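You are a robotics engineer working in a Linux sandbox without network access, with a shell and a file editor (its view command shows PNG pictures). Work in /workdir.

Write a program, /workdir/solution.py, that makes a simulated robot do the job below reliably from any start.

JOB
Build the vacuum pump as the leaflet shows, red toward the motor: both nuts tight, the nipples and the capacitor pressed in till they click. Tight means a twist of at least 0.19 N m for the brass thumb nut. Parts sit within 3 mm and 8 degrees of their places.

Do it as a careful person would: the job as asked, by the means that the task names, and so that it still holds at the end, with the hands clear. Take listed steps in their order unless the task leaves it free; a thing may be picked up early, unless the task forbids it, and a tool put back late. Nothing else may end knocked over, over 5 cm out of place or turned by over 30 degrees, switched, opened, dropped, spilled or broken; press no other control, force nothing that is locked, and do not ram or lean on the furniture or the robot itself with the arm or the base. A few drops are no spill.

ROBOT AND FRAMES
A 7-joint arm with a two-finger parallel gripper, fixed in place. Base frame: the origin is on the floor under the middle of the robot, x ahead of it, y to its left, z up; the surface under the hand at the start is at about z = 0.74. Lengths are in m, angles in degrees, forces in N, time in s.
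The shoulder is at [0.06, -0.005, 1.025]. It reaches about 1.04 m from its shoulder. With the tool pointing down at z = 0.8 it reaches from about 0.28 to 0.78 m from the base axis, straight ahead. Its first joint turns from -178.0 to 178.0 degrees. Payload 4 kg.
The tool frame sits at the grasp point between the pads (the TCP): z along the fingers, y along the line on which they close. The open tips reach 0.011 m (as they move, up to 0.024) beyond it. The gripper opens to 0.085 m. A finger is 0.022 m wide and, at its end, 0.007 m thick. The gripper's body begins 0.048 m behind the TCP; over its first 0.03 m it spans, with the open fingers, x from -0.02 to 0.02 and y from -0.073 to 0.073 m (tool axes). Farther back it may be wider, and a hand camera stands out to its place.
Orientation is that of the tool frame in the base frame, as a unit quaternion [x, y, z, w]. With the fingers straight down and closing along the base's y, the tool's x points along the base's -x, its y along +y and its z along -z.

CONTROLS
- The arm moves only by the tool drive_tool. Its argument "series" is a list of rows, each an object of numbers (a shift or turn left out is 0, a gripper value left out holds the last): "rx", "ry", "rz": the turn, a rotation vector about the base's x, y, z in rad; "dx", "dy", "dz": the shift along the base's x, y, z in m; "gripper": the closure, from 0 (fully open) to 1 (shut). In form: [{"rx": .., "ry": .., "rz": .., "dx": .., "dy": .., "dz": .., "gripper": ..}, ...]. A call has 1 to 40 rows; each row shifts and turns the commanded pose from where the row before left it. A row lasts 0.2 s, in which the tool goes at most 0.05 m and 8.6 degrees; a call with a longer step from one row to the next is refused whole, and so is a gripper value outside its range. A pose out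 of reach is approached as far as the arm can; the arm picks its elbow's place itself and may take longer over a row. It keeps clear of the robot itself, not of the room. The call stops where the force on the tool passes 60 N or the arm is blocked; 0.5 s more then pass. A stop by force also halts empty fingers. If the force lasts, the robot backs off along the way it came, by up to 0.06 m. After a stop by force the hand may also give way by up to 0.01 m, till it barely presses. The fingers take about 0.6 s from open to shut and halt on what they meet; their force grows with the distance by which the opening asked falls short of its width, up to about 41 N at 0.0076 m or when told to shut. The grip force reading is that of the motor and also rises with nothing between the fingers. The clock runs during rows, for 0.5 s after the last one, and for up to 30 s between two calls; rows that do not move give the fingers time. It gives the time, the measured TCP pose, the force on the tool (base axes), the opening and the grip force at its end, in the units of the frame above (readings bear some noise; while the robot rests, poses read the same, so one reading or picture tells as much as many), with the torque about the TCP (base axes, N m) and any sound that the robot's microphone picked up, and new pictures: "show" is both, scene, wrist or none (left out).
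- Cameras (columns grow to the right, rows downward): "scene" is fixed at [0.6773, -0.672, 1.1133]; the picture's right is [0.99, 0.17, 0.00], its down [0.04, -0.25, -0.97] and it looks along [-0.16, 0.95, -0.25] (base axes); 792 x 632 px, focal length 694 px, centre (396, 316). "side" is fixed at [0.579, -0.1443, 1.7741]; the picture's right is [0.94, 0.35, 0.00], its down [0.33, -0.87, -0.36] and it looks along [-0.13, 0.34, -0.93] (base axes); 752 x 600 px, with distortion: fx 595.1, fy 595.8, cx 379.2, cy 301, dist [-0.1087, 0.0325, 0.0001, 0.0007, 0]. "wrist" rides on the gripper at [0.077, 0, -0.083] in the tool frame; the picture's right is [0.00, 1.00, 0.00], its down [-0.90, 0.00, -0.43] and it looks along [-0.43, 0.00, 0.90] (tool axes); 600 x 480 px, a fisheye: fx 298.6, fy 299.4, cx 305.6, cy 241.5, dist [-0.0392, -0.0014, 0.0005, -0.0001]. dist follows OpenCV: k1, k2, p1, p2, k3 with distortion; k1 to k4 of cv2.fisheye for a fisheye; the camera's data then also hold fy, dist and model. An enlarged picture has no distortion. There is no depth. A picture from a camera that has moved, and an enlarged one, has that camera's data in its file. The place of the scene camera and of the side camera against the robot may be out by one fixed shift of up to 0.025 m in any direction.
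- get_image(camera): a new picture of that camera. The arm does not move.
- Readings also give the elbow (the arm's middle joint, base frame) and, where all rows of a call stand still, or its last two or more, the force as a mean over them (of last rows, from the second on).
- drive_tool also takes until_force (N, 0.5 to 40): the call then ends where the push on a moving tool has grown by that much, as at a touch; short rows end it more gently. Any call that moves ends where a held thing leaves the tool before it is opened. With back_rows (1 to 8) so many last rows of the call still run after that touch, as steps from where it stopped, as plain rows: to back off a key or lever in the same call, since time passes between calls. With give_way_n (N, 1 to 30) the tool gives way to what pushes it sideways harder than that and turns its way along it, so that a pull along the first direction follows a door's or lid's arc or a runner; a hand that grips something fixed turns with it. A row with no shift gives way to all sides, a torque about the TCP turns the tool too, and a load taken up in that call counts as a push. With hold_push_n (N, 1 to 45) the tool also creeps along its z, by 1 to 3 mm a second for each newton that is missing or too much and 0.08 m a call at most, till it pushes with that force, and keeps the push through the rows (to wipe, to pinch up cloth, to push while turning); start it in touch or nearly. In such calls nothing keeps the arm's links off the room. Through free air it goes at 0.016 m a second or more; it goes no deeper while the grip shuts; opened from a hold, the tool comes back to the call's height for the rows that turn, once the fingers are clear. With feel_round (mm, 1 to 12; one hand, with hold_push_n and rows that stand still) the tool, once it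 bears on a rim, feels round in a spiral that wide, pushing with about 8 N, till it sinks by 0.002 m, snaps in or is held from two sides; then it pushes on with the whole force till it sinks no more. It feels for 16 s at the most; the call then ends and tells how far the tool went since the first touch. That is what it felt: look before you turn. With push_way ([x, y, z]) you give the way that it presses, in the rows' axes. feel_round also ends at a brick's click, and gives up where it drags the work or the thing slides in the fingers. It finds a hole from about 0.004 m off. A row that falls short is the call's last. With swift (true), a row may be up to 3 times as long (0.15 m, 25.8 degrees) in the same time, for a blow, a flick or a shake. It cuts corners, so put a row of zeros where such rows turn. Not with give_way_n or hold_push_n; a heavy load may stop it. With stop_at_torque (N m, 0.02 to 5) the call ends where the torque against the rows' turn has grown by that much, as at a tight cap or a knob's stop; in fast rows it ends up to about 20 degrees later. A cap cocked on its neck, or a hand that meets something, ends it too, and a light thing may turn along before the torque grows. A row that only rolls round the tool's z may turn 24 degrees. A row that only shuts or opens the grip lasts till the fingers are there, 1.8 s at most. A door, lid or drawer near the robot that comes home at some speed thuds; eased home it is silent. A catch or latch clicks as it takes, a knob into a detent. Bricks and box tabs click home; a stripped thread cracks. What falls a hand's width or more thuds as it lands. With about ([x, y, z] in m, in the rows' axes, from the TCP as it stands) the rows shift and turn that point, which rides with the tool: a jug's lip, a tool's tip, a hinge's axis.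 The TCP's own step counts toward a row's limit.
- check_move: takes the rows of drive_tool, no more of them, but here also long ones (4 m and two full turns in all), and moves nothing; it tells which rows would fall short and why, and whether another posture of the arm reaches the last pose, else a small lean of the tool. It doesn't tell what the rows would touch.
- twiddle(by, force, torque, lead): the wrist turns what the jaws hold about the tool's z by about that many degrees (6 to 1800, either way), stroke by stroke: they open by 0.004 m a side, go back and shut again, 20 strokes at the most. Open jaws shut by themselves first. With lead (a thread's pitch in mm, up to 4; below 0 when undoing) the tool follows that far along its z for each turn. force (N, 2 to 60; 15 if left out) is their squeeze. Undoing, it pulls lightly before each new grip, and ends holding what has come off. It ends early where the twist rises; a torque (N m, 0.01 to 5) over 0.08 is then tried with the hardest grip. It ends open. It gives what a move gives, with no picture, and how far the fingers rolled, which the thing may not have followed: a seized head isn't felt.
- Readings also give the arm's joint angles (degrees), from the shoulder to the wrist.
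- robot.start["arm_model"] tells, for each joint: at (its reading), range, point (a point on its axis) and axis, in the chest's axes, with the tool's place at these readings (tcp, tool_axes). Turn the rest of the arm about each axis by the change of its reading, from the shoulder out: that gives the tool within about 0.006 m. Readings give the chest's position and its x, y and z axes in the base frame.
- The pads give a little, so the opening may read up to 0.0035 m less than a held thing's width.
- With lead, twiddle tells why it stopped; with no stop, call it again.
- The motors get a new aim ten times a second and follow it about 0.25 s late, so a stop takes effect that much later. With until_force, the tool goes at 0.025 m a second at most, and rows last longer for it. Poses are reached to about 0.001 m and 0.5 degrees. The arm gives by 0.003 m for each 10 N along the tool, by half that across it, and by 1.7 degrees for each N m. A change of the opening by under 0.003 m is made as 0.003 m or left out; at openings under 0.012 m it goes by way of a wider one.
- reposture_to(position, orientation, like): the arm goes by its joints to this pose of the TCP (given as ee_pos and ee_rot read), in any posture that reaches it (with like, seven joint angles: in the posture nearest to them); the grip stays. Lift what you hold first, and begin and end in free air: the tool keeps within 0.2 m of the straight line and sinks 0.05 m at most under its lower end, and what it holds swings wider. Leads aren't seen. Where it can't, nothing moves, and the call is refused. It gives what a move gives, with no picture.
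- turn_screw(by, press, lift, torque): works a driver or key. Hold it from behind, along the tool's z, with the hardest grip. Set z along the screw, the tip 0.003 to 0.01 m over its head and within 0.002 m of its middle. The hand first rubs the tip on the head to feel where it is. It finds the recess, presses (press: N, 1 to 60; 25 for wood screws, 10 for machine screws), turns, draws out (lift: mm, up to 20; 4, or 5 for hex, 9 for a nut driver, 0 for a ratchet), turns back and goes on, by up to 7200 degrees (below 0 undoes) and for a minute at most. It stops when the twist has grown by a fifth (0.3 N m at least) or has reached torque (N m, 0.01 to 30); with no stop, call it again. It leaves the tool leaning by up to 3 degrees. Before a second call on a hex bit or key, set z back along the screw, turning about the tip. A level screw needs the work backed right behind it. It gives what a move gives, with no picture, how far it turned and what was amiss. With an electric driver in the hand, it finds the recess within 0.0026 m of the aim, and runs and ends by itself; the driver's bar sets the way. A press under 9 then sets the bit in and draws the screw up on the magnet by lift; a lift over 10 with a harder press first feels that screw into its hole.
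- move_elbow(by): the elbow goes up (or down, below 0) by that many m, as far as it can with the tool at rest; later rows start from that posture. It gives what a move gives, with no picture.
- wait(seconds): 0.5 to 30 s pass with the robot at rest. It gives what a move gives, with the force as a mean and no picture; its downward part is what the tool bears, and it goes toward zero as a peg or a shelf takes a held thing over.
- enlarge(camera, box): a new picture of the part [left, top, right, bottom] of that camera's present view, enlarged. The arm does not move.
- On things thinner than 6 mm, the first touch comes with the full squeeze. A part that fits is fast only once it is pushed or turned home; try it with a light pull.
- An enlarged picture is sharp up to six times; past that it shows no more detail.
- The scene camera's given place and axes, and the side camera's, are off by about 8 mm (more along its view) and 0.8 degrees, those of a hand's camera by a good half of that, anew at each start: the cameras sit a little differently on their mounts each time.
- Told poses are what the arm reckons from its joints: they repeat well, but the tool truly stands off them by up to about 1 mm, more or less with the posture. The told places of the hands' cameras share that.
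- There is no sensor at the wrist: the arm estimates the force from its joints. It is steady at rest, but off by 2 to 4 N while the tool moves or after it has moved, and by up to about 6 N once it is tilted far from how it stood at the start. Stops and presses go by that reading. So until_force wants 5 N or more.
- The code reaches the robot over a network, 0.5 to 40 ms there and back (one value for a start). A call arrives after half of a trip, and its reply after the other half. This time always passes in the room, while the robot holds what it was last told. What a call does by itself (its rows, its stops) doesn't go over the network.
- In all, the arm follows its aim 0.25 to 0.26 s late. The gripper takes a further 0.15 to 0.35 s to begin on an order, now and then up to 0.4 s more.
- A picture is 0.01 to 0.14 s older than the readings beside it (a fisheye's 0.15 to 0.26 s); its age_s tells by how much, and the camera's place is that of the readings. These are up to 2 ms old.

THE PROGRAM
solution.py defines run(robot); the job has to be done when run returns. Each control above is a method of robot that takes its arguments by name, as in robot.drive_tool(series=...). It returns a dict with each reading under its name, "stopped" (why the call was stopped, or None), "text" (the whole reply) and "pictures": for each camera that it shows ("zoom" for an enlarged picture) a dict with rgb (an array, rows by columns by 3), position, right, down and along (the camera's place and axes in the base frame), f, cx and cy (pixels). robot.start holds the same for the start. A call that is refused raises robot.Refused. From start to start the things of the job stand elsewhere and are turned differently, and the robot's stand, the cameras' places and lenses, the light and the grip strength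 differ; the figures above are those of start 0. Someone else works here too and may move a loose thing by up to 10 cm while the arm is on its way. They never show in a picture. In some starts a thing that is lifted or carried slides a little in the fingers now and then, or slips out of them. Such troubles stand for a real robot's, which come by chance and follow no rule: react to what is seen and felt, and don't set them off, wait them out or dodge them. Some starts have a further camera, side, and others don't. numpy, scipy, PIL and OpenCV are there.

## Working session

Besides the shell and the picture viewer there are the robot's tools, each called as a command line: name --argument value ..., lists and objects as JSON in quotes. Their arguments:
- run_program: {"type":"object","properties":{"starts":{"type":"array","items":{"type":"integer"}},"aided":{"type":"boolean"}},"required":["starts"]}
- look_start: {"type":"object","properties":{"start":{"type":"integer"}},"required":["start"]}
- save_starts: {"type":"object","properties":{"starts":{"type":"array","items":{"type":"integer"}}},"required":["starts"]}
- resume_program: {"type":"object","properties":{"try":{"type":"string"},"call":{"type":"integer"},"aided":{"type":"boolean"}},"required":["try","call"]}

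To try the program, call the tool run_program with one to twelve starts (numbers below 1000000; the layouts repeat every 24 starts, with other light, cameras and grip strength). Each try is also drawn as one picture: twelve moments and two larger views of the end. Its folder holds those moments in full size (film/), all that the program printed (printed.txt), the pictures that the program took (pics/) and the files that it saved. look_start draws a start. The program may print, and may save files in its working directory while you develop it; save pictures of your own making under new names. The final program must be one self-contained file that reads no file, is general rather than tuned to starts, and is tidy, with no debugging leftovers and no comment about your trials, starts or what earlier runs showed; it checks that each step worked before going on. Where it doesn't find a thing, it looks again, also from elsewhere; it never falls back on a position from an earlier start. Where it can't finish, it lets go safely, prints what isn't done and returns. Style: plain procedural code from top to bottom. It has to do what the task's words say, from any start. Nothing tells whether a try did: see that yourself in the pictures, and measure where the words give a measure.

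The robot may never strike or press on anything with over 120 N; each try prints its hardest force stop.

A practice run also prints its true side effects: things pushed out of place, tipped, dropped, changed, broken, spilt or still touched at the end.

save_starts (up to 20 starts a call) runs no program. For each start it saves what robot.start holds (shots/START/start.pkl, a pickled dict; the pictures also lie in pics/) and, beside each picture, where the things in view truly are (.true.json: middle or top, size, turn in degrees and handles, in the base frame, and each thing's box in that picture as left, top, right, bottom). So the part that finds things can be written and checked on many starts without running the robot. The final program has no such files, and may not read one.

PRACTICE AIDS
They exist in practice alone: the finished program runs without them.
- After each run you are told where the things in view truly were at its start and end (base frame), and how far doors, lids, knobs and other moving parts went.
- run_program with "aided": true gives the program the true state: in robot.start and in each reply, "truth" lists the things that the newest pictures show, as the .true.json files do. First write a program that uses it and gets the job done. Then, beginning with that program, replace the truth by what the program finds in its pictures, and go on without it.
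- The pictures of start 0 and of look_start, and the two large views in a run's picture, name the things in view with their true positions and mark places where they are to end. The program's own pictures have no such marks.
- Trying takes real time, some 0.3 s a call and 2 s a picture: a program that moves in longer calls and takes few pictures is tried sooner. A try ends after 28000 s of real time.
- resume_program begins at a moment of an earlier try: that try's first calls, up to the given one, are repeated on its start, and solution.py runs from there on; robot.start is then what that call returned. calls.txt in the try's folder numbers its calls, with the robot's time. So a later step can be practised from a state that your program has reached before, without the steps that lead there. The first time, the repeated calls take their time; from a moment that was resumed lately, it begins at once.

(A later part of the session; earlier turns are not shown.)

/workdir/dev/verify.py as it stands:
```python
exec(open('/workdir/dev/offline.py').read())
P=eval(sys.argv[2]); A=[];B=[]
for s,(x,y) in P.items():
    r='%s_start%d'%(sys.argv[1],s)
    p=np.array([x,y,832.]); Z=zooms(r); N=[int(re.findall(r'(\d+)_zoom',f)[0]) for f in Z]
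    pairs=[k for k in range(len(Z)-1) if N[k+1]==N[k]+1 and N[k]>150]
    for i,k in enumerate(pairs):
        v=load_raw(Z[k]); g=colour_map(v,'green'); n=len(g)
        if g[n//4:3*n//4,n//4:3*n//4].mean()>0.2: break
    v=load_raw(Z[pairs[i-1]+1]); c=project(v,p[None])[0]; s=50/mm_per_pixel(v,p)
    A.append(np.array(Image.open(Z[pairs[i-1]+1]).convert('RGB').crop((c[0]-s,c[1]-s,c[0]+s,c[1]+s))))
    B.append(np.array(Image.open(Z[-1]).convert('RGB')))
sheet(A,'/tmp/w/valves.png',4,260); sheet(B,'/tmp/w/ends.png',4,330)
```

```bash
cd /workdir && cat src/h_grip.py
```

```text
# ---------------------------------------------------------------- taking and turning parts

STEEPEST = 58


def gripping(anchor, closing, up, pitch, width):
    """The tool pose whose pads close on an anchor, and reach just down to it, leaning by pitch."""
    frame = pose_of(anchor, np.c_[np.cross(closing, up), closing, up])
    aside = 9 * np.clip(pitch / 45, -1, 1)
    lift = (11 - abs(aside)) * abs(np.sin(np.radians(pitch)))
    return frame @ shift(z=lift) @ hand_down(0, pitch) @ shift(aside, 0, -tip_reach(width))


def holds_on_overturned_plate(part):
    """Holds across a plate that lies on its back or leans on its end, and on the faces of one that is on edge."""
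    pose, thickness = part["pose"], part["model"]["shapes"][0]["profile"][-1, 1]
    if abs(pose[2, 1]) > 0.7:
        side = np.sign(pose[2, 1])
        return [(apply(pose, (0, 19 * side, thickness / 2)), 6, way * pose[:3, 2], side * pose[:3, 1], thickness, 0)
                for way in (-1, 1)]
    up = unit(UP - pose[:3, 1] * pose[2, 1])
    return [(apply(pose, (0, 0, thickness / 2)), 3, way * pose[:3, 1], up, 54, 0) for way in (-1, 1)]


def holds_on(part):
    """Where the pads can bear on a part: a point between them, their reach below it, closing, up, width, cost."""
    kind, pose, height = PARTS[part["name"]][0], part["pose"], part["model"]["height"]
    axis, spokes = pose[:3, 2], {way: (pose @ turn("z", way))[:3, 0] for way in ANY_WAY}
    if axis[2] < 0.55 and not part["model"]["round"]:
        return holds_on_overturned_plate(part)
    if axis[2] > 0.8 or not part["model"]["round"]:
        return [(apply(pose, (0, 0, lows[-1] + 2)), lows[-1] + 2 - low, spokes[way], axis, width, 8 * (low - lows[0]))
                for width, lows, ways in GRIPS[kind] for way, low in product(ways, lows)]
    (width, along), across = SIDE_GRIPS[kind], unit(np.cross(axis, UP))
    holds = [(apply(pose, (0, 0, along)), depth, closing, unit(UP - closing * closing[2]), width, 30 - 3 * depth)
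             for closing in (spokes.values() if axis[2] < -0.9 else (across, -across)) for depth in (10, 6.8, 5, 3.5)]
    if axis[2] >= -0.9 and kind != "piston":
        up = np.cross(across, axis)
        holds += [(middle_of(part) + 5 * up, depth, closing, up, height, 105 - 3 * depth)
                  for closing in (axis, -axis) for depth in (11.8, 9, 2)]
    return holds


def grip_choices(part):
    """All ways to grip a part, as (tool pose, width, cost)."""
    choices, is_round = [], part["model"]["round"]
    pitches = (0, -4, 4, -8, 8, -15, 15, -25, 25, -35, 35, -45, 45, -55, 55)
    for (point, depth, closing, up, width, cost), pitch in product(holds_on(part), pitches):
        centred, way = gripping(point - depth * up, closing, up, pitch, width), np.cross(closing, up)
        for aside in (0, -1, 1, -2, 2):
            tool = pose_of(aside * (4.5 if is_round else 11) * way) @ centred
            x, _, z = apply(inverse(tool), point)
            if (abs(x) < 9.5 and z < tip_reach(width) - 1.5) or aside == 0 or width == 54:
                choices.append((tool, width, cost + 20 * abs(aside)))
    return choices


def seen_from_hand(part, tool):
    """A part's pose in the tool frame. One that is the same both ways up counts as upright as can be."""
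    in_hand = inverse(tool) @ part["pose"]
    overturn = part["name"] in SAME_BOTH_WAYS_UP and in_hand[2, 2] > 0
    return turned(part["model"], in_hand, turn("x", 180)) if overturn else in_hand


def next_rest(model, in_hand, leeway=0):
    """The tilt at which a part that is held like this is best put down; None if it can go straight in."""
    lean = angle(in_hand[:3, 2], -UP)
    aside = abs(apply(in_hand, model["middle"])[0])
    if model["round"] and lean < 10 + leeway and aside < 3.5 + leeway / 3:
        return None
    if not model["round"] and lean < 18 + leeway and abs(in_hand[1, 1]) > 0.9:
        return None
    if abs(in_hand[1, 2]) > 0.7:
        return 90 if model["round"] else 50
    if not model["round"]:
        return max(0, lean - STEEPEST) if lean < 78 + STEEPEST else 180
    if lean < STEEPEST + (25 if model["height"] < 1.1 * model["radius"] else 0):
        return max(0, lean - STEEPEST)
    return 90 if lean < 90 + STEEPEST else 180


def things_on_bench(job, without=None):
    return [thing for thing in obstacles(job, without) if thing[0] is not BENCH]


@lru_cache(maxsize=64)
def coming_in(width, gap):
    """The points that the hand passes while it comes in and closes."""
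    return np.vstack([hand_points(width)] + [hand_points(gap) - back * UP for back in (0, 8, 18, 32)])


def meets_studs(job, tool, gap):
    """Tells if the hand, coming in, would meet a stud, which is thin enough to pass between the hand's points."""
    studs = apply(inverse(tool) @ job["pump"], list(product((-STUD, STUD), [0], np.arange(STUD_TOP, 56, -4))))
    studs = np.vstack([studs + back * UP for back in (0, 8, 18, 32)])
    return any((np.abs(apply(frame, studs)) < half + 3.5).all(axis=1).any()
               for frame, half in finger_boxes(gap) + HAND_BOXES)


def room_to_grip(job, part, tool, width, gap):
    """How far the hand stays from other things while it comes in and closes; below 0 if it cannot."""
    for points in (coming_in(width, gap)[::23], coming_in(width, gap)):
        room = clearance(things_on_bench(job, part), tool, points) - 1
        if room < 0 or clearance([job["fixed"][1]], tool, points) < 0.5:
            return -1
    if meets_studs(job, tool, gap) or meets_studs(job, tool, width):
        return -1
    return -1 if any(posture(job, pose) is None for pose in (tool, tool @ shift(z=-40), raised(tool, 40))) else room


def plan_grip(job, part):
    """The best grip as (tool pose, width, opening on the way in), or None."""
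    choices = []
    for tool, width, cost in grip_choices(part):
        in_hand = seen_from_hand(part, tool)
        rest, lean = next_rest(part["model"], in_hand), angle(in_hand[:3, 2], -UP)
        slant = angle(tool[:3, 2], -UP)
        cost += 3 * lean if rest is None else 150 + 2 * rest + max(slant, abs(lean - rest))
        cost += abs(wrap(heading(tool[:3, 0]) - heading(tool[:3, 3] - job["shoulder"]))) / 15
        cost += 0 if part["model"]["round"] else 60 * abs(in_hand[1, 0])
        cost += 70 * sum(np.linalg.norm(tool[:3, 3] - other[:3, 3]) < 8 and abs(tool[:3, 1] @ other[:3, 1]) > 0.9
                         and angle(tool[:3, 2], other[:3, 2]) < 5 for other in job["failed grips"])
        choices += [(cost, tool, width, width + 12), (cost + 25, tool, width, width + 6)]
    best, least = None, np.inf
    for cost, tool, width, gap in sorted(choices, key=lambda choice: choice[0]):
        if cost > least:
            break
        room = room_to_grip(job, part, tool, width, gap)
        cost += 6 * max(0, 4 - room) ** 2
        if room > 0 and cost < least:
            best, least = (tool, width, gap), cost
    return best


def inward(job, point):
    """The shortest way from a point to where the table's edge is far off."""
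    place, inner = apply(inverse(job["bench"]), point)[:2] - TABLE_TOP["at"], TABLE_TOP["core"] - 120
    return job["bench"][:3, :2] @ (np.clip(place, -inner, inner) - place)


def lift_off(job, tool):
    """Lifts the part that was gripped at this pose. From near the table's edge it goes inward too, if there is room."""
    points, way = carried_points(job), inward(job, tool[:3, 3]) + 28 * UP
    free = raised(tool, 7 + max(0, job["bench"][2, 3] - apply(tool, points)[:, 2].min()))
    room = min(clearance(obstacles(job), pose_of(share * way) @ free, points) for share in np.linspace(0.15, 1, 6))
    if room < 6 or posture(job, pose_of(way) @ free) is None:
        way = 28 * UP
    move(job, free, pose_of(way) @ free, step=12)


def hangs_on_stud(job, part):
    rim = part["model"]["shapes"][0]
    tops = apply(inverse(part["pose"]) @ job["pump"], [(-STUD, 0, STUD_TOP), (STUD, 0, STUD_TOP)])
    return part["pose"][2, 2] > 0.9 and any((core_distance(rim, tops) < rim["profile"][0, 0]) & (tops[:, 2] > 0))


def draw_off(job, tool):
    """Straightens the gripped part and draws it off its stud. Cocked, it would bind and lift the pump."""
    part = job["held"]
    middle = middle_of(part)
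    tool = pose_of(middle) @ tipping(part["pose"][:3, 2], UP) @ pose_of(-middle) @ tool
    move(job, tool)
    length = job["pump"][2, 3] + STUD_TOP + part["model"]["height"] / 2 - middle[2]
    if feel_to(job, raised(tool, length + 12), 9, 1.5) > 4:
        let_go(job, 12)
        job["loose"].append(part)
        rise(job, 40)
        raise Setback("it binds on a stud")


def take(job, part, tool, width, gap):
    """Grips a part and lifts it. A last look from just above it corrects the aim."""
    model, in_hand = part["model"], seen_from_hand(part, tool)
    part["pose"] = tool @ in_hand
    open_to(job, gap)
    travel(job, tool @ shift(z=-40))
    view = look(job, middle_of(part), model["radius"] + 8)
    others = [thing for thing in things_near(job, model, part["pose"]) if thing[1] is not part["pose"]]
    guess = best_of(slide(view, model, part["pose"], 5, 0.3, others=others) + [(0, part["pose"])], 1)[0][1]
    pose = fit([view], model, guess, (2, 2, 0.05, 0.05, 0.05, 1), (1, 0.6, 0.4), others)
    score = make_part(part["name"], pose, edge_support([view], model, pose, others), [view])["score"]
    log("   hover", score, apply(pose, model["middle"]) - middle_of(part))  # dev
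    note("hover", part["name"], [view], pose)  # dev
    if share_in_sight(view, model, part["pose"], others) < 0.3:
        pose = part["pose"]
    elif score < 0.5 * part["score"]:
        job["failed grips"].append(tool)
        raise Setback("it is no longer where it was")
    part["pose"], tool = pose, pose @ inverse(in_hand)
    move(job, tool @ shift(z=-30))
    short = feel_to(job, tool, 9, 5)
    if short > 2:
        short = feel_to(job, tool, 9)
    thin = part["name"] == "gasket"
    if thin and short < 3.5 and in_hand[2, 3] > tip_reach(width) - 1.5:
        # Only the very tips can reach its edge, so they feel for the surface under it.
        open_to(job, width + 4)
        feel_to(job, job["aim"] @ shift(z=4.5), 8, 1.5)
    log("   at grip", six(inverse(tool) @ job["tool"]), job["force"])  # dev
    part["in_hand"] = inverse(job["tool"]) @ pose
    part["in_hand"][1, 3] = in_hand[1, 3]
    asked = max(0, width - (2.5 if thin else 9))
    least = (width + asked) / 2
    if part["name"] == "diaphragm" and width > 50:
        # Taken by its edges, the rubber gives way so far that the opening tells nothing.
        asked, least = width - 12, 0
    if short < 3.5:
        open_to(job, asked)
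    log("   gap", job["gap"], width)  # dev
    if not least < job["gap"] < width + 2.5:
        job["failed grips"].append(tool)
        open_to(job, gap)
        move(job, tool @ shift(z=-40))
        raise Setback("the fingers did not get round it")
    forget(job, part)
    job["held"], part["width"], part["least gap"] = part, width, min(least, (job["gap"] + asked) / 2)
    if hangs_on_stud(job, part):
        log(" MAKE DRAW")  # dev
        draw_off(job, tool)
    else:
        lift_off(job, tool)


def look_at_held(job, others=()):
    """Measures how the held part sits in the fingers, in which it may have slid. Gives the picture."""
    part = job["held"]
    model, pose = part["model"], job["tool"] @ part["in_hand"]
    view = look(job, apply(pose, model["middle"]), model["radius"] + 12)
    axes = job["tool"][:3, :3]
    steady = fit([view], model, pose, (0.5, 0.5, 0.02, 0.1, 0.1, 2), (1.2, 0.8, 0.5, 0.3), others, axes)
    found = [(edge_support([view], model, steady, others) + 0.06, steady)]
    starts = product((0, -3, 3), (0, 3, 7), (0, -10, 10)) if found[0][0] < 0.7 else [(0, 0, 0)]
    frame = pose_of(apply(pose, model["middle"]), axes)
    for x, z, pitch in starts:
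        slid = frame @ shift(x, 0, z) @ turn("y", pitch) @ inverse(frame) @ pose
        slid = fit([view], model, slid, (3, 0.5, 3, 2, 8, 3), (2.5, 1.5, 1, 0.6, 0.4, 0.3), others, axes)
        found.append((edge_support([view], model, slid, others), slid))
    for s, p in found[:2] + best_of(found[2:], 1): log("   held", s, six(inverse(frame) @ p @ inverse(pose) @ frame))  # dev
    part["score"], pose = best_of(found, 1)[0]
    if part["score"] > 0.4:
        part["in_hand"] = inverse(job["tool"]) @ pose
    note("held", part["name"], [view], pose)  # dev
    return view


def free_spots(job, part):
    """Places on the board with room for a part and the fingers, the handiest first."""
    things = things_on_bench(job)
    radius, spots = part["model"]["radius"], []
    for x, y in product(range(-380, 320, 20), range(-130, 100, 20)):
        spot = apply(job["bench"], (x, y, 0))
        rails = min(core_distance(rail, np.array([x, y])) for rail in RAILS)
        edge = (BOARD["core"] - np.abs((x, y) - BOARD["at"])).min()
        room = min(clearance(things, pose_of(spot), np.array([[0, 0, 5]])), rails, edge)
        reach = np.linalg.norm((spot - job["shoulder"])[:2])
        way = np.linalg.norm(spot - job["tool"][:3, 3]) + np.hypot(x, y)
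        if room > min(radius + 12, 49):
            spots.append((min(room, radius + 40) - max(0, abs(reach - 520) - 80) - way / 8, spot))
    return [spot for _, spot in best_of(spots, 25)]


def plan_put_down(job, part, tilt, spots):
    """The tool pose that puts the held part on one of the spots at this tilt, with room for a new grip; or None."""
    model, in_hand = part["model"], part["in_hand"]
    axis = (hand_down(0) @ in_hand)[:3, 2]
    hand = tipping(axis, (turn("z", heading(axis)) @ turn("y", tilt))[:3, 2]) @ hand_down(0)
    middle = apply(hand @ in_hand, model["middle"])
    lowest = min(apply(hand, carried_points(job))[:, 2].min(),
                 apply(hand, hand_points(part["width"]))[:, 2].min() - 0.8)
    hand = shift(-middle[0], -middle[1], -lowest) @ hand
    lying = dict(part, pose=hand @ in_hand)
    righting = [(inverse(hand) @ tool, width) for tool, width, cost in (grip_choices(lying) if tilt >= 90 else ())
                if cost < 16 and (next_rest(model, seen_from_hand(lying, tool)) or 0) < tilt - 45]
    first = None
    for spot in spots:
        tools = [pose_of(spot) @ turn("z", yaw) @ hand for yaw in range(0, 360, 30)]
        for tool in sorted(tools, key=lambda tool: abs(wrap(heading(tool[:3, 0]) - heading(job["tool"][:3, 0])))):
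            if (clearance(things_on_bench(job), tool @ in_hand, model_points(model)) > 12
                    and room_to_grip(job, part, tool, part["width"], part["width"] + 12) > 6):
                roomy = sum(room_to_grip(job, part, tool @ grip, width, width + 12) > 6 for grip, width in righting)
                if not righting or roomy > 2:
                    return tool
                first = tool if first is None else first
    return first


def let_go(job, wider=8):
    part, job["held"] = job["held"], None
    part["pose"] = job["tool"] @ part["in_hand"]
    open_to(job, part["width"] + wider)


def put_down(job):
    """Puts the held part on a free spot of the board, as near to upright as this grip allows."""
    part = job["held"]
    spots = free_spots(job, part)
    for measured in (False, True):
        tool = plan_put_down(job, part, next_rest(part["model"], part["in_hand"]) or 0, spots)
        if tool is None:
            raise Setback("there is no room to put it down")
        travel(job, raised(tool, 25))
        if not measured:
            look_at_held(job)
    feel_to(job, raised(tool, -0.3), 8)
    log("   put down", six(inverse(job["pump"]) @ job["tool"] @ part["in_hand"]), job["force"])  # dev
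    let_go(job, 12)
    job["loose"].append(part)
    move(job, job["aim"] @ shift(z=-40), step=15)


def shoves(job, part):
    """Ways to shift a part, as (merit, where the fingertips touch down, way): behind it, or less well on its top."""
    model, middle = part["model"], middle_of(part)
    points = apply(part["pose"], model_points(model))
    top = np.r_[middle[:2], points[:, 2].max() if model["round"] else middle[2] + model["height"] / 2]
    away, found = unit(middle - apply(job["pump"], (*BASE_PLATE["at"], 0))), []
    for course, length in product(range(0, 360, 15), [45] if model["round"] else (60, 110)):
        frame = pose_of(middle) @ turn("z", heading(job["pump"][:3, 0]) + course)
        way, local = length * frame[:3, 0], apply(inverse(frame), points)
        rooms = [clearance(obstacles(job, part), pose_of(share * way), points) for share in np.linspace(0, 1, 8)]
        if min(rooms) < min(rooms[0], 0) - 2.5:
            continue
        merit = (clearance(things_on_bench(job, part), pose_of(way), points) + 10 * unit(way) @ away - length / 6
                 - np.linalg.norm(inward(job, middle + way)) / 4)
        found.append((merit - 80, top, way))
        for aside in [0] if model["round"] else (0, -12, 12):
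            rear = apply(frame, (local[np.abs(local[:, 1] - aside) < 13, 0].min() - 17, aside, 0))
            rear[2] = ground(job, rear)
            found += [(merit - abs(aside), rear, way)] if rear[2] < top[2] else []
    return [(merit - 50 * sum(np.linalg.norm(start[:2] - other) < 6 for other in job["shoved from"]), start, way)
            for merit, start, way in found]


def plan_shove(job, part):
    """The best shove for which the shut hand has room, as (tool pose just over the start, way)."""
    leans = list(product((0, 20, -20), (0, -30, 30, -60, 60, -90, 90)))
    for (_, start, way), (pitch, yaw) in product(best_of(shoves(job, part), 100), leans):
        hand = hand_down(heading(start - job["shoulder"]) + yaw, pitch) @ shift(z=-tip_reach(0))
        tool = pose_of(start) @ raised(hand, 1.5 - apply(hand, hand_points(0))[:, 2].min())
        if all(room_to_grip(job, part, pose_of(share * way) @ tool, 0, 0) > 0 for share in np.linspace(0, 1, 7)):
            return tool, way
    raise Setback("the fingers cannot get at it")


def shove_clear(job, part):
    """Shifts a part into the open with the shut fingertips, which bear down lightly all the way."""
    tool, way = plan_shove(job, part)
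    job["shoved from"].append(apply(tool, tip_reach(0) * UP)[:2])
    log(" MAKE SHOVE", part["name"], np.round(apply(inverse(job["pump"]), [middle_of(part), apply(tool, tip_reach(0) * UP)])).ravel(), np.round(way @ job["pump"][:3, :2]))  # dev
    open_to(job, 0)
    travel(job, raised(tool, 35))
    for _ in range(2):
        feel_to(job, raised(tool, -8), 8)
    move(job, pose_of(way) @ job["aim"], step=3, hold_push_n=7, push_way=[0, 0, -1])
    job["aim"], part["pose"] = job["tool"], pose_of(0.85 * way) @ part["pose"]
    move(job, pose_of(40 * UP - way / 10) @ job["aim"], step=10)
    job["aim"] = job["tool"]
    open_to(job, 60)


def make_room(job, part):
    """Takes away a neighbour that keeps the fingers from a part, or else shoves the part clear."""
    for other in nearest(job["loose"], middle_of(part))[1:5]:
        if clearance([(other["model"], other["pose"])], part["pose"], model_points(part["model"])) < 25:
            other = confirm(job, other, 0.56)
            grip = None if other is None else plan_grip(job, other)
            if other is None or plan_grip(job, part) is not None:
                return
            if grip is not None:
                log(" MAKE ROOM", other["name"])  # dev
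                take(job, other, *grip)
                put_down(job)
                return
    shove_clear(job, part)


def fetch(job, name):
    """Ends with a part of this name in the fingers, held so that it can go in."""
    for _ in range(6):
        part = locate(job, name)
        grip = plan_grip(job, part)
        if grip is None:
            make_room(job, part)
            continue
        log(" take", name, np.round(apply(inverse(job["pump"]), middle_of(part))), "tilt", round(angle(part["pose"][:3, 2], UP)), "slant", round(angle(grip[0][:3, 2], -UP)), grip[1:])  # dev
        take(job, part, *grip)
        if next_rest(part["model"], part["in_hand"]) is None:
            return part
        put_down(job)
    raise Setback("it could not be set upright")
```

```bash
cd /workdir && cat src/c_fit.py src/d_arm.py; cat dev/offline.py dev/ed.py dev/mk.sh
```

```text
# ---------------------------------------------------------------- what a model looks like

def core_distance(shape, points):
    local = np.abs(points[..., :2] - shape["at"]) - shape["core"]
    return np.hypot(np.maximum(local[..., 0], 0), np.maximum(local[..., 1], 0))


def inside(shapes, points, margin=0.0):
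    """Which points lie in the material, by more than the margin."""
    result = np.zeros(points.shape[:-1], bool)
    for shape in shapes:
        local = points if shape["frame"] is None else apply(inverse(shape["frame"]), points)
        radii, heights = shape["profile"][:, 0], shape["profile"][:, 1]
        gap = -margin if shape["cut"] else margin
        near = (local[..., 2] > heights[0] + gap) & (local[..., 2] < heights[-1] - gap)
        near &= result if shape["cut"] else ~result
        some = local[near]
        hit = core_distance(shape, some) < np.interp(some[:, 2], heights, radii) - gap
        result[near] = hit != shape["cut"]
    return result


def ring(shape, radius, height, step):
    """Points and tangents round a shape at one height."""
    a, b = shape["core"]
    count = max(3, int(np.pi / 2 * radius / step))
    points, normals = [], []
    for quarter, (sx, sy) in enumerate([(1, 1), (-1, 1), (-1, -1), (1, -1)]):
        angles = (quarter + (np.arange(count) + 0.5) / count) * np.pi / 2
        out = np.c_[np.cos(angles), np.sin(angles)]
        side = np.round([-np.sin(quarter * np.pi / 2), np.cos(quarter * np.pi / 2)])
        length = 2 * (b if quarter % 2 else a)
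        along = (np.arange(int(length / step)) + 0.5) * length / max(int(length / step), 1)
        corner = np.array([sx * a, sy * b])
        points += [corner + radius * out, corner + radius * side + np.outer(along, [-side[1], side[0]])]
        normals += [out, np.tile(side, (len(along), 1))]
    points, normals = np.vstack(points) + shape["at"], np.vstack(normals)
    flat = np.zeros(len(points))
    return np.c_[points, flat + height], np.c_[-normals[:, 1], normals[:, 0], flat]


def flanks(shape, eye, step):
    """The lines along which a shape's wall turns away from the eye."""
    lines = []
    for (r0, z0, _), (r1, z1, _) in zip(shape["profile"], shape["profile"][1:]):
        if shape["cut"] or z1 - z0 < 3:
            continue
        share = (np.arange(int((z1 - z0) / step) + 1) + 0.5) / (int((z1 - z0) / step) + 1)
        for signs in [(1, 1), (-1, 1), (-1, -1), (1, -1)] if shape["core"].any() else [(0, 0)]:
            centre = shape["at"] + shape["core"] * signs
            away = eye[:2] - centre
            cosine = (r0 + (r1 - r0) * (eye[2] - z0) / (z1 - z0)) / max(np.linalg.norm(away), 1e-6)
            for side in (-1, 1) if abs(cosine) < 1 else ():
                phi = np.arctan2(away[1], away[0]) + side * np.arccos(cosine)
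                out = np.array([np.cos(phi), np.sin(phi)])
                if (out * signs >= 0).all():
                    low, high = np.r_[centre + r0 * out, z0], np.r_[centre + r1 * out, z1]
                    lines.append((low + np.outer(share, high - low), np.tile(unit(high - low), (len(share), 1))))
    return lines


def outline(model, eye):
    """The model's edges that an eye in the model's frame sees: points, tangents, and the numbers of their shapes."""
    points, tangents, numbers = [], [], []
    for count, shape in enumerate(model["shapes"]):
        frame = np.eye(4) if shape["frame"] is None else shape["frame"]
        if "rings" not in shape:
            shape["rings"] = [ring(shape, r, z, min(model["step"], 0.3 * (r + shape["core"][1])))
                              for r, z, drawn in shape["profile"] if drawn]
        for line, along in shape["rings"] + flanks(shape, apply(inverse(frame), eye), model["step"]):
            points.append(apply(frame, line))
            tangents.append(along @ frame[:3, :3].T)
            numbers.append(np.full(len(line), count))
    points, tangents, numbers = np.vstack(points), np.vstack(tangents), np.concatenate(numbers)
    steps = np.geomspace(0.3, 2 * model["radius"], 22)
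    rays = points[:, None] + unit(eye - points)[:, None] * steps[:, None]
    seen = ~inside(model["shapes"], rays, 0.04).any(axis=1)
    return points[seen], tangents[seen], numbers[seen]


def project(view, points):
    local = apply(inverse(view["camera"]), points)
    return local[..., :2] / np.maximum(local[..., 2:], 1.0) * view["f"] + view["centre"]


def sample(image, pixels):
    """The image's values at rows of pixel places."""
    pixels = np.asarray(pixels, np.float32)
    return cv2.remap(image, pixels[..., 0], pixels[..., 1], cv2.INTER_LINEAR, borderMode=cv2.BORDER_REPLICATE)


def in_sight(view, points, others=()):
    """Which points lie in the picture, hidden neither by the hand nor by other (model, pose) pairs."""
    pixels = project(view, points)
    seen = ((pixels > 4) & (pixels < np.array(view["rgb"].shape[1::-1]) - 5)).all(axis=1)
    to_tool = inverse(view["tool"])
    eye, local = apply(to_tool, view["camera"][:3, 3]), apply(to_tool, points)
    for frame, half in finger_boxes(view["gap"]):
        start = apply(frame, eye)
        way = apply(frame, local) - start + 1e-9
        first, second = (-half - 0.5 - start) / way, (half + 0.5 - start) / way
        enter, leave = np.minimum(first, second).max(axis=1), np.maximum(first, second).min(axis=1)
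        seen &= ~((enter < leave) & (enter < 1) & (leave > 0))
    for model, pose in others:
        local = apply(inverse(pose), points)
        way = unit(apply(inverse(pose), view["camera"][:3, 3]) - local)
        rays = local[:, None] + way[:, None] * np.r_[0.3:10:0.8, 10:140:3][:, None]
        seen &= ~inside(model["shapes"], rays, -0.2).any(axis=1)
    return seen


def edges_in_view(view, model, pose, others=()):
    points, tangents, numbers = outline(model, apply(inverse(pose), view["camera"][:3, 3]))
    seen = in_sight(view, apply(pose, points), others)
    return points[seen], tangents[seen], numbers[seen]


def share_in_sight(view, model, pose, others=()):
    points = outline(model, apply(inverse(pose), view["camera"][:3, 3]))[0]
    return in_sight(view, apply(pose, points), others).mean()


def edge_pixels(view, pose, points, tangents):
    """Where model edges lie in the picture, and their normals there."""
    pixels = project(view, apply(pose, points))
    along = unit(project(view, apply(pose, points + 0.05 * tangents)) - pixels)
    return pixels, np.c_[along[:, 1], -along[:, 0]]


def mm_per_pixel(view, point):
    return apply(inverse(view["camera"]), point)[2] / view["f"]


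# ---------------------------------------------------------------- fitting models to pictures

def find_steps(view, pixels, normals, reach):
    """The three clearest colour steps along each normal: their offsets in pixels and their worth (0..1)."""
    offsets = np.arange(-int(reach) - 2, int(reach) + 3)
    line = pixels[:, None] + normals[:, None] * offsets[:, None]
    along = np.c_[-normals[:, 1], normals[:, 0]][:, None]
    left, middle, right = (sample(view["tone"], line + side * along) for side in (-2, 0, 2))
    profile = (left + middle + right) / 3
    across = np.linalg.norm(profile[:, 2:] - profile[:, :-2], axis=2) / 2
    lengthwise = np.linalg.norm(right - left, axis=2)[:, 2:-2] / 4
    before, peak, after = across[:, :-2], across[:, 1:-1], across[:, 2:]
    is_peak = (peak > before) & (peak >= after) & (lengthwise < 0.4 * peak + view["grain"])
    worth = is_peak * peak ** 3 / (peak ** 3 + (2.5 * view["grain"] + 0.3) ** 3)
    worth *= (peak / (peak.max(axis=1, keepdims=True) + 1e-6)) ** 0.3
    place = offsets[2:-2] + np.clip((after - before) / (2 * (2 * peak - before - after) + 1e-6), -0.5, 0.5)
    best = np.argsort(-worth, axis=1)[:, :3]
    return np.take_along_axis(place, best, 1), np.take_along_axis(worth, best, 1)


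def nearest_steps(places, worth, moved, spread):
    """For each edge point: how far off its most fitting step is, and how much that step counts."""
    off = places - moved[:, None]
    weight = worth / (1 + (off / spread) ** 2) ** 2
    pick = (np.arange(len(off)), weight.argmax(axis=1))
    return off[pick], weight[pick]


def pixel_rates(view, world, normals, frame):
    """How edge points move along their normals, in pixels, with a small twist in the given frame."""
    local = apply(inverse(view["camera"]), world)
    rate = np.c_[normals, -(normals * local[:, :2]).sum(axis=1) / local[:, 2]] * view["f"] / local[:, 2:]
    rate = rate @ view["camera"][:3, :3].T @ frame[:3, :3]
    return np.c_[rate, np.cross(apply(inverse(frame), world), rate)]


def solve_steps(rates, places, worth, reach, stiffness, drift):
    """The small change that lays the edges on the steps, held by a spring toward the first guess."""
    change = np.zeros(rates.shape[1])
    for share in (1.0, 0.7, 0.5, 0.4, 0.3, 0.25):
        spread = np.maximum(share * reach, 1.2)
        moved = rates @ change
        off, weight = nearest_steps(places, worth, moved, spread[:, None])
        weighted = rates.T * weight / spread ** 2
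        change = np.linalg.solve(weighted @ rates + np.diag(stiffness), weighted @ (off + moved) - stiffness * drift)
    return change


def fit(views, model, pose, slack, reaches=(2.0, 1.0, 0.5), others=(), axes=np.eye(3)):
    """Refines a pose. slack: how far it may be off along (mm) and about (degrees) the given axes."""
    stiffness = 1 / np.r_[slack[:3], np.radians(slack[3:])] ** 2
    drift = np.zeros(6)
    for reach in reaches:
        frame = pose_of(apply(pose, model["middle"]), axes)
        found = []
        for view in views:
            points, tangents, _ = edges_in_view(view, model, pose, others)
            if len(points) > 5:
                pixels, normals = edge_pixels(view, pose, points, tangents)
                span = np.clip(reach / mm_per_pixel(view, frame[:3, 3]), 3, 60)
                found.append((pixel_rates(view, apply(pose, points), normals, frame),
                              *find_steps(view, pixels, normals, span), np.full(len(points), span)))
        if found:
            change = solve_steps(*map(np.concatenate, zip(*found)), stiffness, drift)
            drift += change
            pose = frame @ twist(change) @ inverse(frame) @ pose
    return pose


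def edge_support(views, model, pose, others=(), first_shape=0):
    """The share of the model's visible edges, from one of its shapes on, that the pictures show.

    Edges that fall on one another count once.
    """
    hits = [np.zeros(5)]
    for view in views:
        points, tangents, numbers = edges_in_view(view, model, pose, others)
        if len(points) > 5:
            pixels, normals = edge_pixels(view, pose, points, tangents)
            scale = max(mm_per_pixel(view, pose[:3, 3]), 0.01)
            apart = np.unique(np.round(pixels * scale / (0.7 * model["step"])) @ (1, 1e5), return_index=True)[1]
            near = max(1.3, model["play"] / scale)
            places, worth = find_steps(view, pixels[apart], normals[apart], min(near, 20) + 3)
            hits.append((worth * (np.abs(places) < near)).max(axis=1)[numbers[apart] >= first_shape])
    return np.concatenate(hits).mean()


def make_view(picture, tool, gap, mount):
    """A picture with its camera. mount is the correction of the camera's told place, in the tool frame."""
    told = pose_of(1000 * np.array(picture["position"]), np.c_[picture["right"], picture["down"], picture["along"]])
    rgb = np.ascontiguousarray(picture["rgb"], np.uint8)
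    tone = 100 * np.log(cv2.GaussianBlur(np.float32(rgb), (0, 0), 0.9) + 60)
    grain = np.median(np.linalg.norm(tone[::3, 2:] - tone[::3, :-2], axis=2)) / 2
    return {"rgb": rgb, "tone": tone, "grain": grain, "f": picture["f"], "told": told, "tool": tool, "gap": gap,
            "centre": np.array([picture["cx"], picture["cy"]]) - 0.5, "camera": tool @ mount @ inverse(tool) @ told}


def remount(views, mount):
    for view in views:
        view["camera"] = view["tool"] @ mount @ inverse(view["tool"]) @ view["told"]


def find_edges(tone, grain, shrink):
    """For each of eight directions, a reduced picture of how near a clear edge of that direction is (0..200)."""
    tone = cv2.resize(tone, None, fx=1 / shrink, fy=1 / shrink, interpolation=cv2.INTER_AREA)
    gx, gy = cv2.Scharr(tone, -1, 1, 0, scale=1 / 32), cv2.Scharr(tone, -1, 0, 1, scale=1 / 32)
    xx, yy, xy = (np.einsum("ijk,ijk->ij", *two) for two in ((gx, gx), (gy, gy), (gx, gy)))
    del tone, gx, gy
    size, way = np.sqrt(xx + yy), np.arctan2(2 * xy, xx - yy) / 2
    grid, step = np.dstack(np.indices(size.shape, np.float32)[::-1]), np.dstack([np.cos(way), np.sin(way)])
    crest = (size >= sample(size, grid + step)) & (size >= sample(size, grid - step))
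    sharp = np.maximum(size - np.minimum(sample(size, grid + 3 * step), sample(size, grid - 3 * step)), 0)
    worth, maps = crest * sharp ** 2 / (sharp ** 2 + (1.5 * grain + 1.0) ** 2), []
    for k in range(8):
        near = (worth * np.cos(way - k * np.pi / 8) ** 6).astype(np.float32)
        wide = cv2.dilate(near, cv2.getStructuringElement(cv2.MORPH_CROSS, (3, 3)))
        wider = cv2.dilate(wide, np.ones((3, 3), np.uint8))
        maps.append(np.uint8(50 * near + 90 * wide + 60 * wider))
    return np.array(maps)


def sift(maps, unknown):
    """Edge maps without the edges of known things."""
    return maps * cv2.resize(unknown, maps.shape[:0:-1])


def edge_maps(view, shrink):
    if shrink not in view.setdefault("maps", {}):
        maps = find_edges(view["tone"], view["grain"], shrink)
        view["maps"][shrink] = sift(maps, view["unknown"]) if "unknown" in view else maps
    return view["maps"][shrink]


def on_level(view, pixels, height):
    """Where the rays through these pixels meet a level plane."""
    flat = (np.asarray(pixels, float) - view["centre"]) / view["f"]
    rays = np.concatenate([flat, np.ones_like(flat[..., :1])], axis=-1) @ view["camera"][:3, :3].T
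    return view["camera"][:3, 3] + rays * (height - view["camera"][2, 3]) / np.minimum(rays[..., 2:], -1e-3)


def match(maps, pixels, normals, size):
    """How well an outline lies on the edge maps when it is shifted right and down by each number of cells."""
    score = np.zeros(size, np.uint16)
    directions = np.round(np.arctan2(normals[:, 1], normals[:, 0]) * 8 / np.pi).astype(int) % 8
    for (u, v), k in zip(np.round(pixels).astype(int).tolist(), directions):
        part = maps[k][max(v, 0):max(v + size[0], 0), max(u, 0):max(u + size[1], 0)]
        score[max(-v, 0):max(-v, 0) + part.shape[0], max(-u, 0):max(-u, 0) + part.shape[1]] += part
    return np.float32(score) / (200 * len(pixels))


def peaks(score, count, apart):
    """The highest places of a score picture, as (score, column and row)."""
    found = []
    for _ in range(count):
        v, u = np.unravel_index(score.argmax(), score.shape)
        found.append((float(score[v, u]), np.array([u, v])))
        cv2.circle(score, (int(u), int(v)), int(apart), 0, -1)
    return found


def shift_scores(view, model, pose, within, cell, others):
    """How well the outline lies on the picture at each shift, no shift in the middle; and the pixels to a cell."""
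    scale = max(mm_per_pixel(view, apply(pose, model["middle"])), 0.01)
    shrink = int(np.clip(round(cell / scale), 1, 6))
    reach = min(int(within / scale), len(view["rgb"])) // shrink + 1
    points, tangents, _ = edges_in_view(view, model, pose, others)
    if len(points) < 12:
        return np.zeros((1, 1), np.float32), shrink
    every = max(1, len(points) // 120)
    pixels, normals = edge_pixels(view, pose, points[::every], tangents[::every])
    return match(edge_maps(view, shrink), (pixels + 0.5) / shrink - 0.5 - reach, normals, (2 * reach + 1,) * 2), shrink


def slide(view, model, pose, within, cell, count=1, others=()):
    """Slides the model's outline over the picture; gives the best (score, pose) on the same level."""
    middle = apply(pose, model["middle"])
    scores, shrink = shift_scores(view, model, pose, within, cell, others)
    corner = project(view, middle) - len(scores) // 2 * shrink
    return [(score, pose_of(on_level(view, corner + place * shrink, middle[2]) - middle) @ pose)
            for score, place in peaks(scores, count, len(scores) * 4 / within) if score > 0]


COLOURS = ("red", "green", "yellow", "blue", "grey", "black", "white", "brass")


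def colour_bits(rgb):
    """For each pixel a byte, with one bit for each of the colours."""
    red, green, blue = np.log(cv2.GaussianBlur(np.float32(rgb), (0, 0), 1.2) + 5).transpose(2, 0, 1)
    maps = {"red": (red - green > 0.25) & (green - blue < 0.75 * (red - green)),
            "green": (green - red > 0.17) & (green - blue > 0.15),
            "yellow": (green - blue > 0.45) & (red > green - 0.1),
            "blue": blue - red > 0.22}
    grey = ~np.any(list(maps.values()), axis=0)
    dark, glaring = green < np.percentile(green[::8, ::8], 70) - 0.4, green > np.log(220)
    maps.update(grey=grey, black=grey & dark, white=grey & ~dark, brass=maps["yellow"] | glaring)
    return sum(np.uint8(maps[colour]) << bit for bit, colour in enumerate(COLOURS))


def colour_map(view, colour):
    """1 where the picture has the named colour, else 0."""
    if "colours" not in view:
        view["colours"] = colour_bits(view["rgb"])
    return (view["colours"] >> COLOURS.index(colour)) & 1


def colour_share(view, points, colour):
    """The share of the patch spanned by the points that has the named colour."""
    patch = np.zeros(view["rgb"].shape[:2], np.uint8)
    points = points[in_sight(view, points)]
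    if len(points) < 6:
        return 0.0
    cv2.fillConvexPoly(patch, cv2.convexHull(np.round(project(view, points)).astype(np.int32)), 1)
    return colour_map(view, colour)[patch > 0].mean()


# ---------------------------------------------------------------- the arm

def forward(job, joints):
    """The tool's pose at these joint angles, and how it changes with each of them."""
    model, chain = job["arm"], job["chest"]
    points, axes = [], []
    for point, axis, change in zip(model["point"], model["axis"], np.radians(joints - model["at"])):
        points.append(apply(chain, point))
        axes.append(chain[:3, :3] @ axis)
        spin = cv2.Rodrigues(axis * change)[0]
        chain = chain @ pose_of(point - spin @ point, spin)
    tool = chain @ model["tool"]
    return tool, np.r_[np.cross(axes, tool[:3, 3] - points).T, 300 * np.array(axes).T]


def posture(job, tool, least_bend=18):
    """Joint angles, with the elbow up and the wrist bent down, that reach this pose with room to spare; or None."""
    way = tool[:3, 3] - WRIST * tool[:3, 2] - job["shoulder"]
    span = np.linalg.norm(way)
    if span > 729 or np.linalg.norm((way + job["shoulder"] - job["chest"][:3, 3])[:2]) < 280:
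        return None
    bend = np.degrees(np.arccos((span ** 2 - UPPER_ARM ** 2 - FOREARM ** 2) / (2 * UPPER_ARM * FOREARM)))
    lift = angle(way, UP) - np.degrees(np.arcsin(FOREARM * np.sin(np.radians(bend)) / span))
    hand = inverse(turn("z", heading(way)) @ turn("y", lift + bend)) @ tool
    if angle(hand[:3, 2], UP) < least_bend or hand[0, 2] < -0.1:
        return None
    first, second, third = Rotation.from_matrix(hand[:3, :3]).as_euler("ZYZ", degrees=True)
    joints = np.array([heading(way), lift, 0, bend, -first, second, wrap(180 - third)])
    free = [0, 1, 3, 4, 5, 6]
    for _ in range(6):
        now, rates = forward(job, joints)
        error = np.r_[tool[:3, 3] - now[:3, 3], 300 * rotation_between(now, tool)]
        if np.linalg.norm(error) < 0.5:
            low, high = job["arm"]["range"].T
            return joints if ((joints > low + 5) & (joints < high - 5)).all() else None
        joints[free] += np.degrees(np.linalg.lstsq(rates[:, free], error, rcond=None)[0])
    return None


def call(job, control, **arguments):
    """Calls one of the robot's controls and keeps its readings."""
    try:
        reply = getattr(job["robot"], control)(**arguments)
    except job["robot"].Refused as refusal:
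        raise Setback(f"the robot refused a move: {refusal}") from refusal
    keep_readings(job, reply)
    return reply


def keep_readings(job, reply):
    job["tool"] = pose_of(1000 * np.array(reply["ee_pos"]), Rotation.from_quat(reply["ee_rot"]).as_matrix())
    job["gap"] = 1000 * reply["finger_gap"]
    job["force"] = np.array(reply["ft_force"])
    job["joints"] = np.array(reply["joint angles"])
    heard = str(reply.get("heard"))
    job["clicked"] = "pop" not in heard and (job["clicked"] or "snap" in heard or "click" in heard)


def rows_between(start, end, step):
    way, spin = end[:3, 3] - start[:3, 3], rotation_between(start, end)
    count = int(np.ceil(max(np.linalg.norm(way) / step, np.linalg.norm(spin) / 0.14) - 1e-6))
    row = np.r_[way / 1000, spin] / max(count, 1)
    return [dict(zip(("dx", "dy", "dz", "rx", "ry", "rz"), row.tolist())) for _ in range(count)]


def move(job, *path, step=40.0, **options):
    """Drives the tool straight through the poses; step is the longest shift of a row. Tells if it was stopped."""
    rows = [row for start, end in zip((job["aim"],) + path, path) for row in rows_between(start, end, step)] or [{}]
    for first in range(0, len(rows), 40):
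        reply = call(job, "drive_tool", series=rows[first:first + 40], **options)
        stopped = bool(reply["stopped"]) or "out of reach" in reply["text"]
        if stopped:
            break
    job["aim"], job["still"] = job["tool"] if stopped else path[-1], False
    check_held(job, reply)
    return stopped


def rise(job, height):
    """Goes straight up into free air, and reckons on from where the tool then stands."""
    move(job, raised(job["aim"], height), step=10)
    job["aim"] = job["tool"]


def feel_to(job, goal, force=7, step=3.0):
    """Goes slowly to a pose, or until it meets something. Gives how far it stays short."""
    way = unit(goal[:3, 3] - job["aim"][:3, 3])
    stopped = move(job, goal, step=step, until_force=force)
    short = (goal[:3, 3] - job["tool"][:3, 3]) @ way
    if stopped:
        job["aim"] = pose_of(-short * way) @ goal
    return short


def open_to(job, gap):
    return call(job, "drive_tool", series=[{"gripper": float(np.clip(1 - gap / 85, 0, 1))}])


def check_held(job, reply):
    if job["held"] is not None:
        job["last held"] = job["tool"][:3, 3]
        if job["gap"] < job["held"]["least gap"] or "left the tool" in str(reply["stopped"]):
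            job["held"] = None
            raise Setback("it slipped out of the fingers")


def look(job, point, half):
    """An enlarged picture of the hand camera that shows half mm all round a point."""
    if not job["still"]:
        job["still"] = True
        check_held(job, call(job, "wait", seconds=0.5))
    lens = job["lens"]
    local = apply(inverse(job["tool"] @ job["mount"] @ job["camera"]), point)
    corners = local + half * np.array([[1, 0, 0], [-1, 0, 0], [0, 1, 0], [0, -1, 0]])
    pixels = fisheye_pixels(lens, corners)
    size = np.array(lens["rgb"].shape[1::-1])
    side = np.clip(np.ptp(pixels, axis=0).max() / 2, 50, size[1] / 2)
    middle = np.clip((pixels.min(axis=0) + pixels.max(axis=0)) / 2, side, size - side)
    reply = job["robot"].enlarge(camera="wrist", box=[int(v) for v in np.r_[middle - side, middle + side]])
    return make_view(reply["pictures"]["zoom"], job["tool"], job["gap"], job["mount"])


def fisheye_pixels(lens, local):
    theta = np.arctan2(np.linalg.norm(local[:, :2], axis=1), local[:, 2])
    bent = theta * (1 + sum(k * theta ** (2 * n + 2) for n, k in enumerate(lens["dist"][:4])))
    return unit(local[:, :2]) * bent[:, None] * [lens["f"], lens["fy"]] + [lens["cx"], lens["cy"]]


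def start_job(robot):
    """All that the program knows, in one dict."""
    start, lens = robot.start, robot.start["pictures"]["wrist"]
    told = start["arm_model"]
    arm = {"point": 1000 * np.array(told["point"]), "axis": unit(told["axis"]), "at": np.array(told["at"]),
           "range": np.array(told["range"]),
           "tool": pose_of(1000 * np.array(told["tcp"]), np.array(told["tool_axes"]).T)}
    chest = pose_of(1000 * np.array(start["chest position"]), np.array(start["chest axes"]).T)
    job = {"robot": robot, "arm": arm, "chest": chest, "shoulder": apply(chest, arm["point"][1]), "lens": lens,
           "mount": np.eye(4), "still": True, "clicked": False, "fixed": [], "loose": [], "built": [], "held": None,
           "surveys": 0, "false finds": [], "failed grips": [], "shoved from": []}
    keep_readings(job, start)
    job["aim"] = job["tool"]
    job["camera"] = inverse(job["tool"]) @ make_view(lens, job["tool"], job["gap"], job["mount"])["told"]
    return job


exec(open('/workdir/dev/lib.py').read())
import re
np.set_printoptions(legacy='1.25',suppress=True)
def rel(job,p): return '%s %.2f t%d %s'%(p['name'],p['score'],angle(p['pose'][:3,2],UP),np.round(apply(inverse(job['pump']),middle_of(p)),1))
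def zooms(r): return sorted(glob.glob('/workdir/runs/%s/pics/*_zoom.png'%r),key=lambda f:int(re.findall(r'(\d+)_zoom',f)[0]))
def rebuild(r):
    global look,view_from
    Z=iter(zooms(r)); job={'fixed':[],'mount':np.eye(4),'loose':[],'built':[],'held':None,'false finds':[],'shoulder':np.array([60,-5,1025.]),'tool':np.eye(4),'camera':CAM0}
    look=lambda job,*a: load_raw(next(Z),job['mount']); N=[int(re.findall(r'(\d+)_zoom',f)[0]) for f in zooms(r)]; first=[k for k in range(20) if N[k+1]==N[k]+1][0]; left=iter(range(1,99))
    view_from=lambda *a: next(left)<first
    measure_bench(job); job['V']=[look(job) for _ in range(12)]; search(job,job['V']); return job
def pic(r,job,n,gap=85): return load_raw('/workdir/runs/%s/pics/%03d_zoom.png'%(r,n),job['mount'],gap=gap)
def sub(f,a,b,n=1):
    f='/workdir/src/'+f
    s=open(f).read(); assert s.count(a)==n,(f,a,s.count(a))
    open(f,'w').write(s.replace(a,b))
def fn(f,name,new):
    """replace a top-level function"""
    import re
    f='/workdir/src/'+f; s=open(f).read()
    m=re.search(r'^def %s\(.*?(?=^\n\n\S|^\n\n\Z|\Z)'%name,s,re.S|re.M); assert m,name
    open(f,'w').write(s[:m.start()]+new.strip('\n')+'\n'+s[m.end():])
cd /workdir; cat src/*.py dev/log.py > solution.py; [ "$1" = skip ] && echo 'SKIP_NUTS=True' >> solution.py; python3 -c "import solution"; python3 -m pyflakes solution.py 2>/dev/null | head
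```

```bash
cd /workdir && python3 dev/verify.py 049 "{424:(601,136),425:(495,243),426:(530,278),427:(530,207),428:(530,278),429:(494,313),430:(565,172),431:(637,243),432:(565,243),433:(459,278),435:(530,207)}"; ls dev; nproc; free -g
```

```text
cal_check.py
clean.py
clean32.py
clean33.py
clean39.py
clean47.py
clean48.py
ed.py
emb.py
empt.py
ev.sh
lib.py
log.py
mk.sh
notes.py
offline.py
pick.py
pics.py
r1.py
r2.py
r3.py
rep.py
sheet.py
show.sh
verify.py
vs.py
x.py
x_base.py
2
               total        used        free      shared  buff/cache   available
Mem:               3           0           3           0           0           3
Swap:              0           0           0
```

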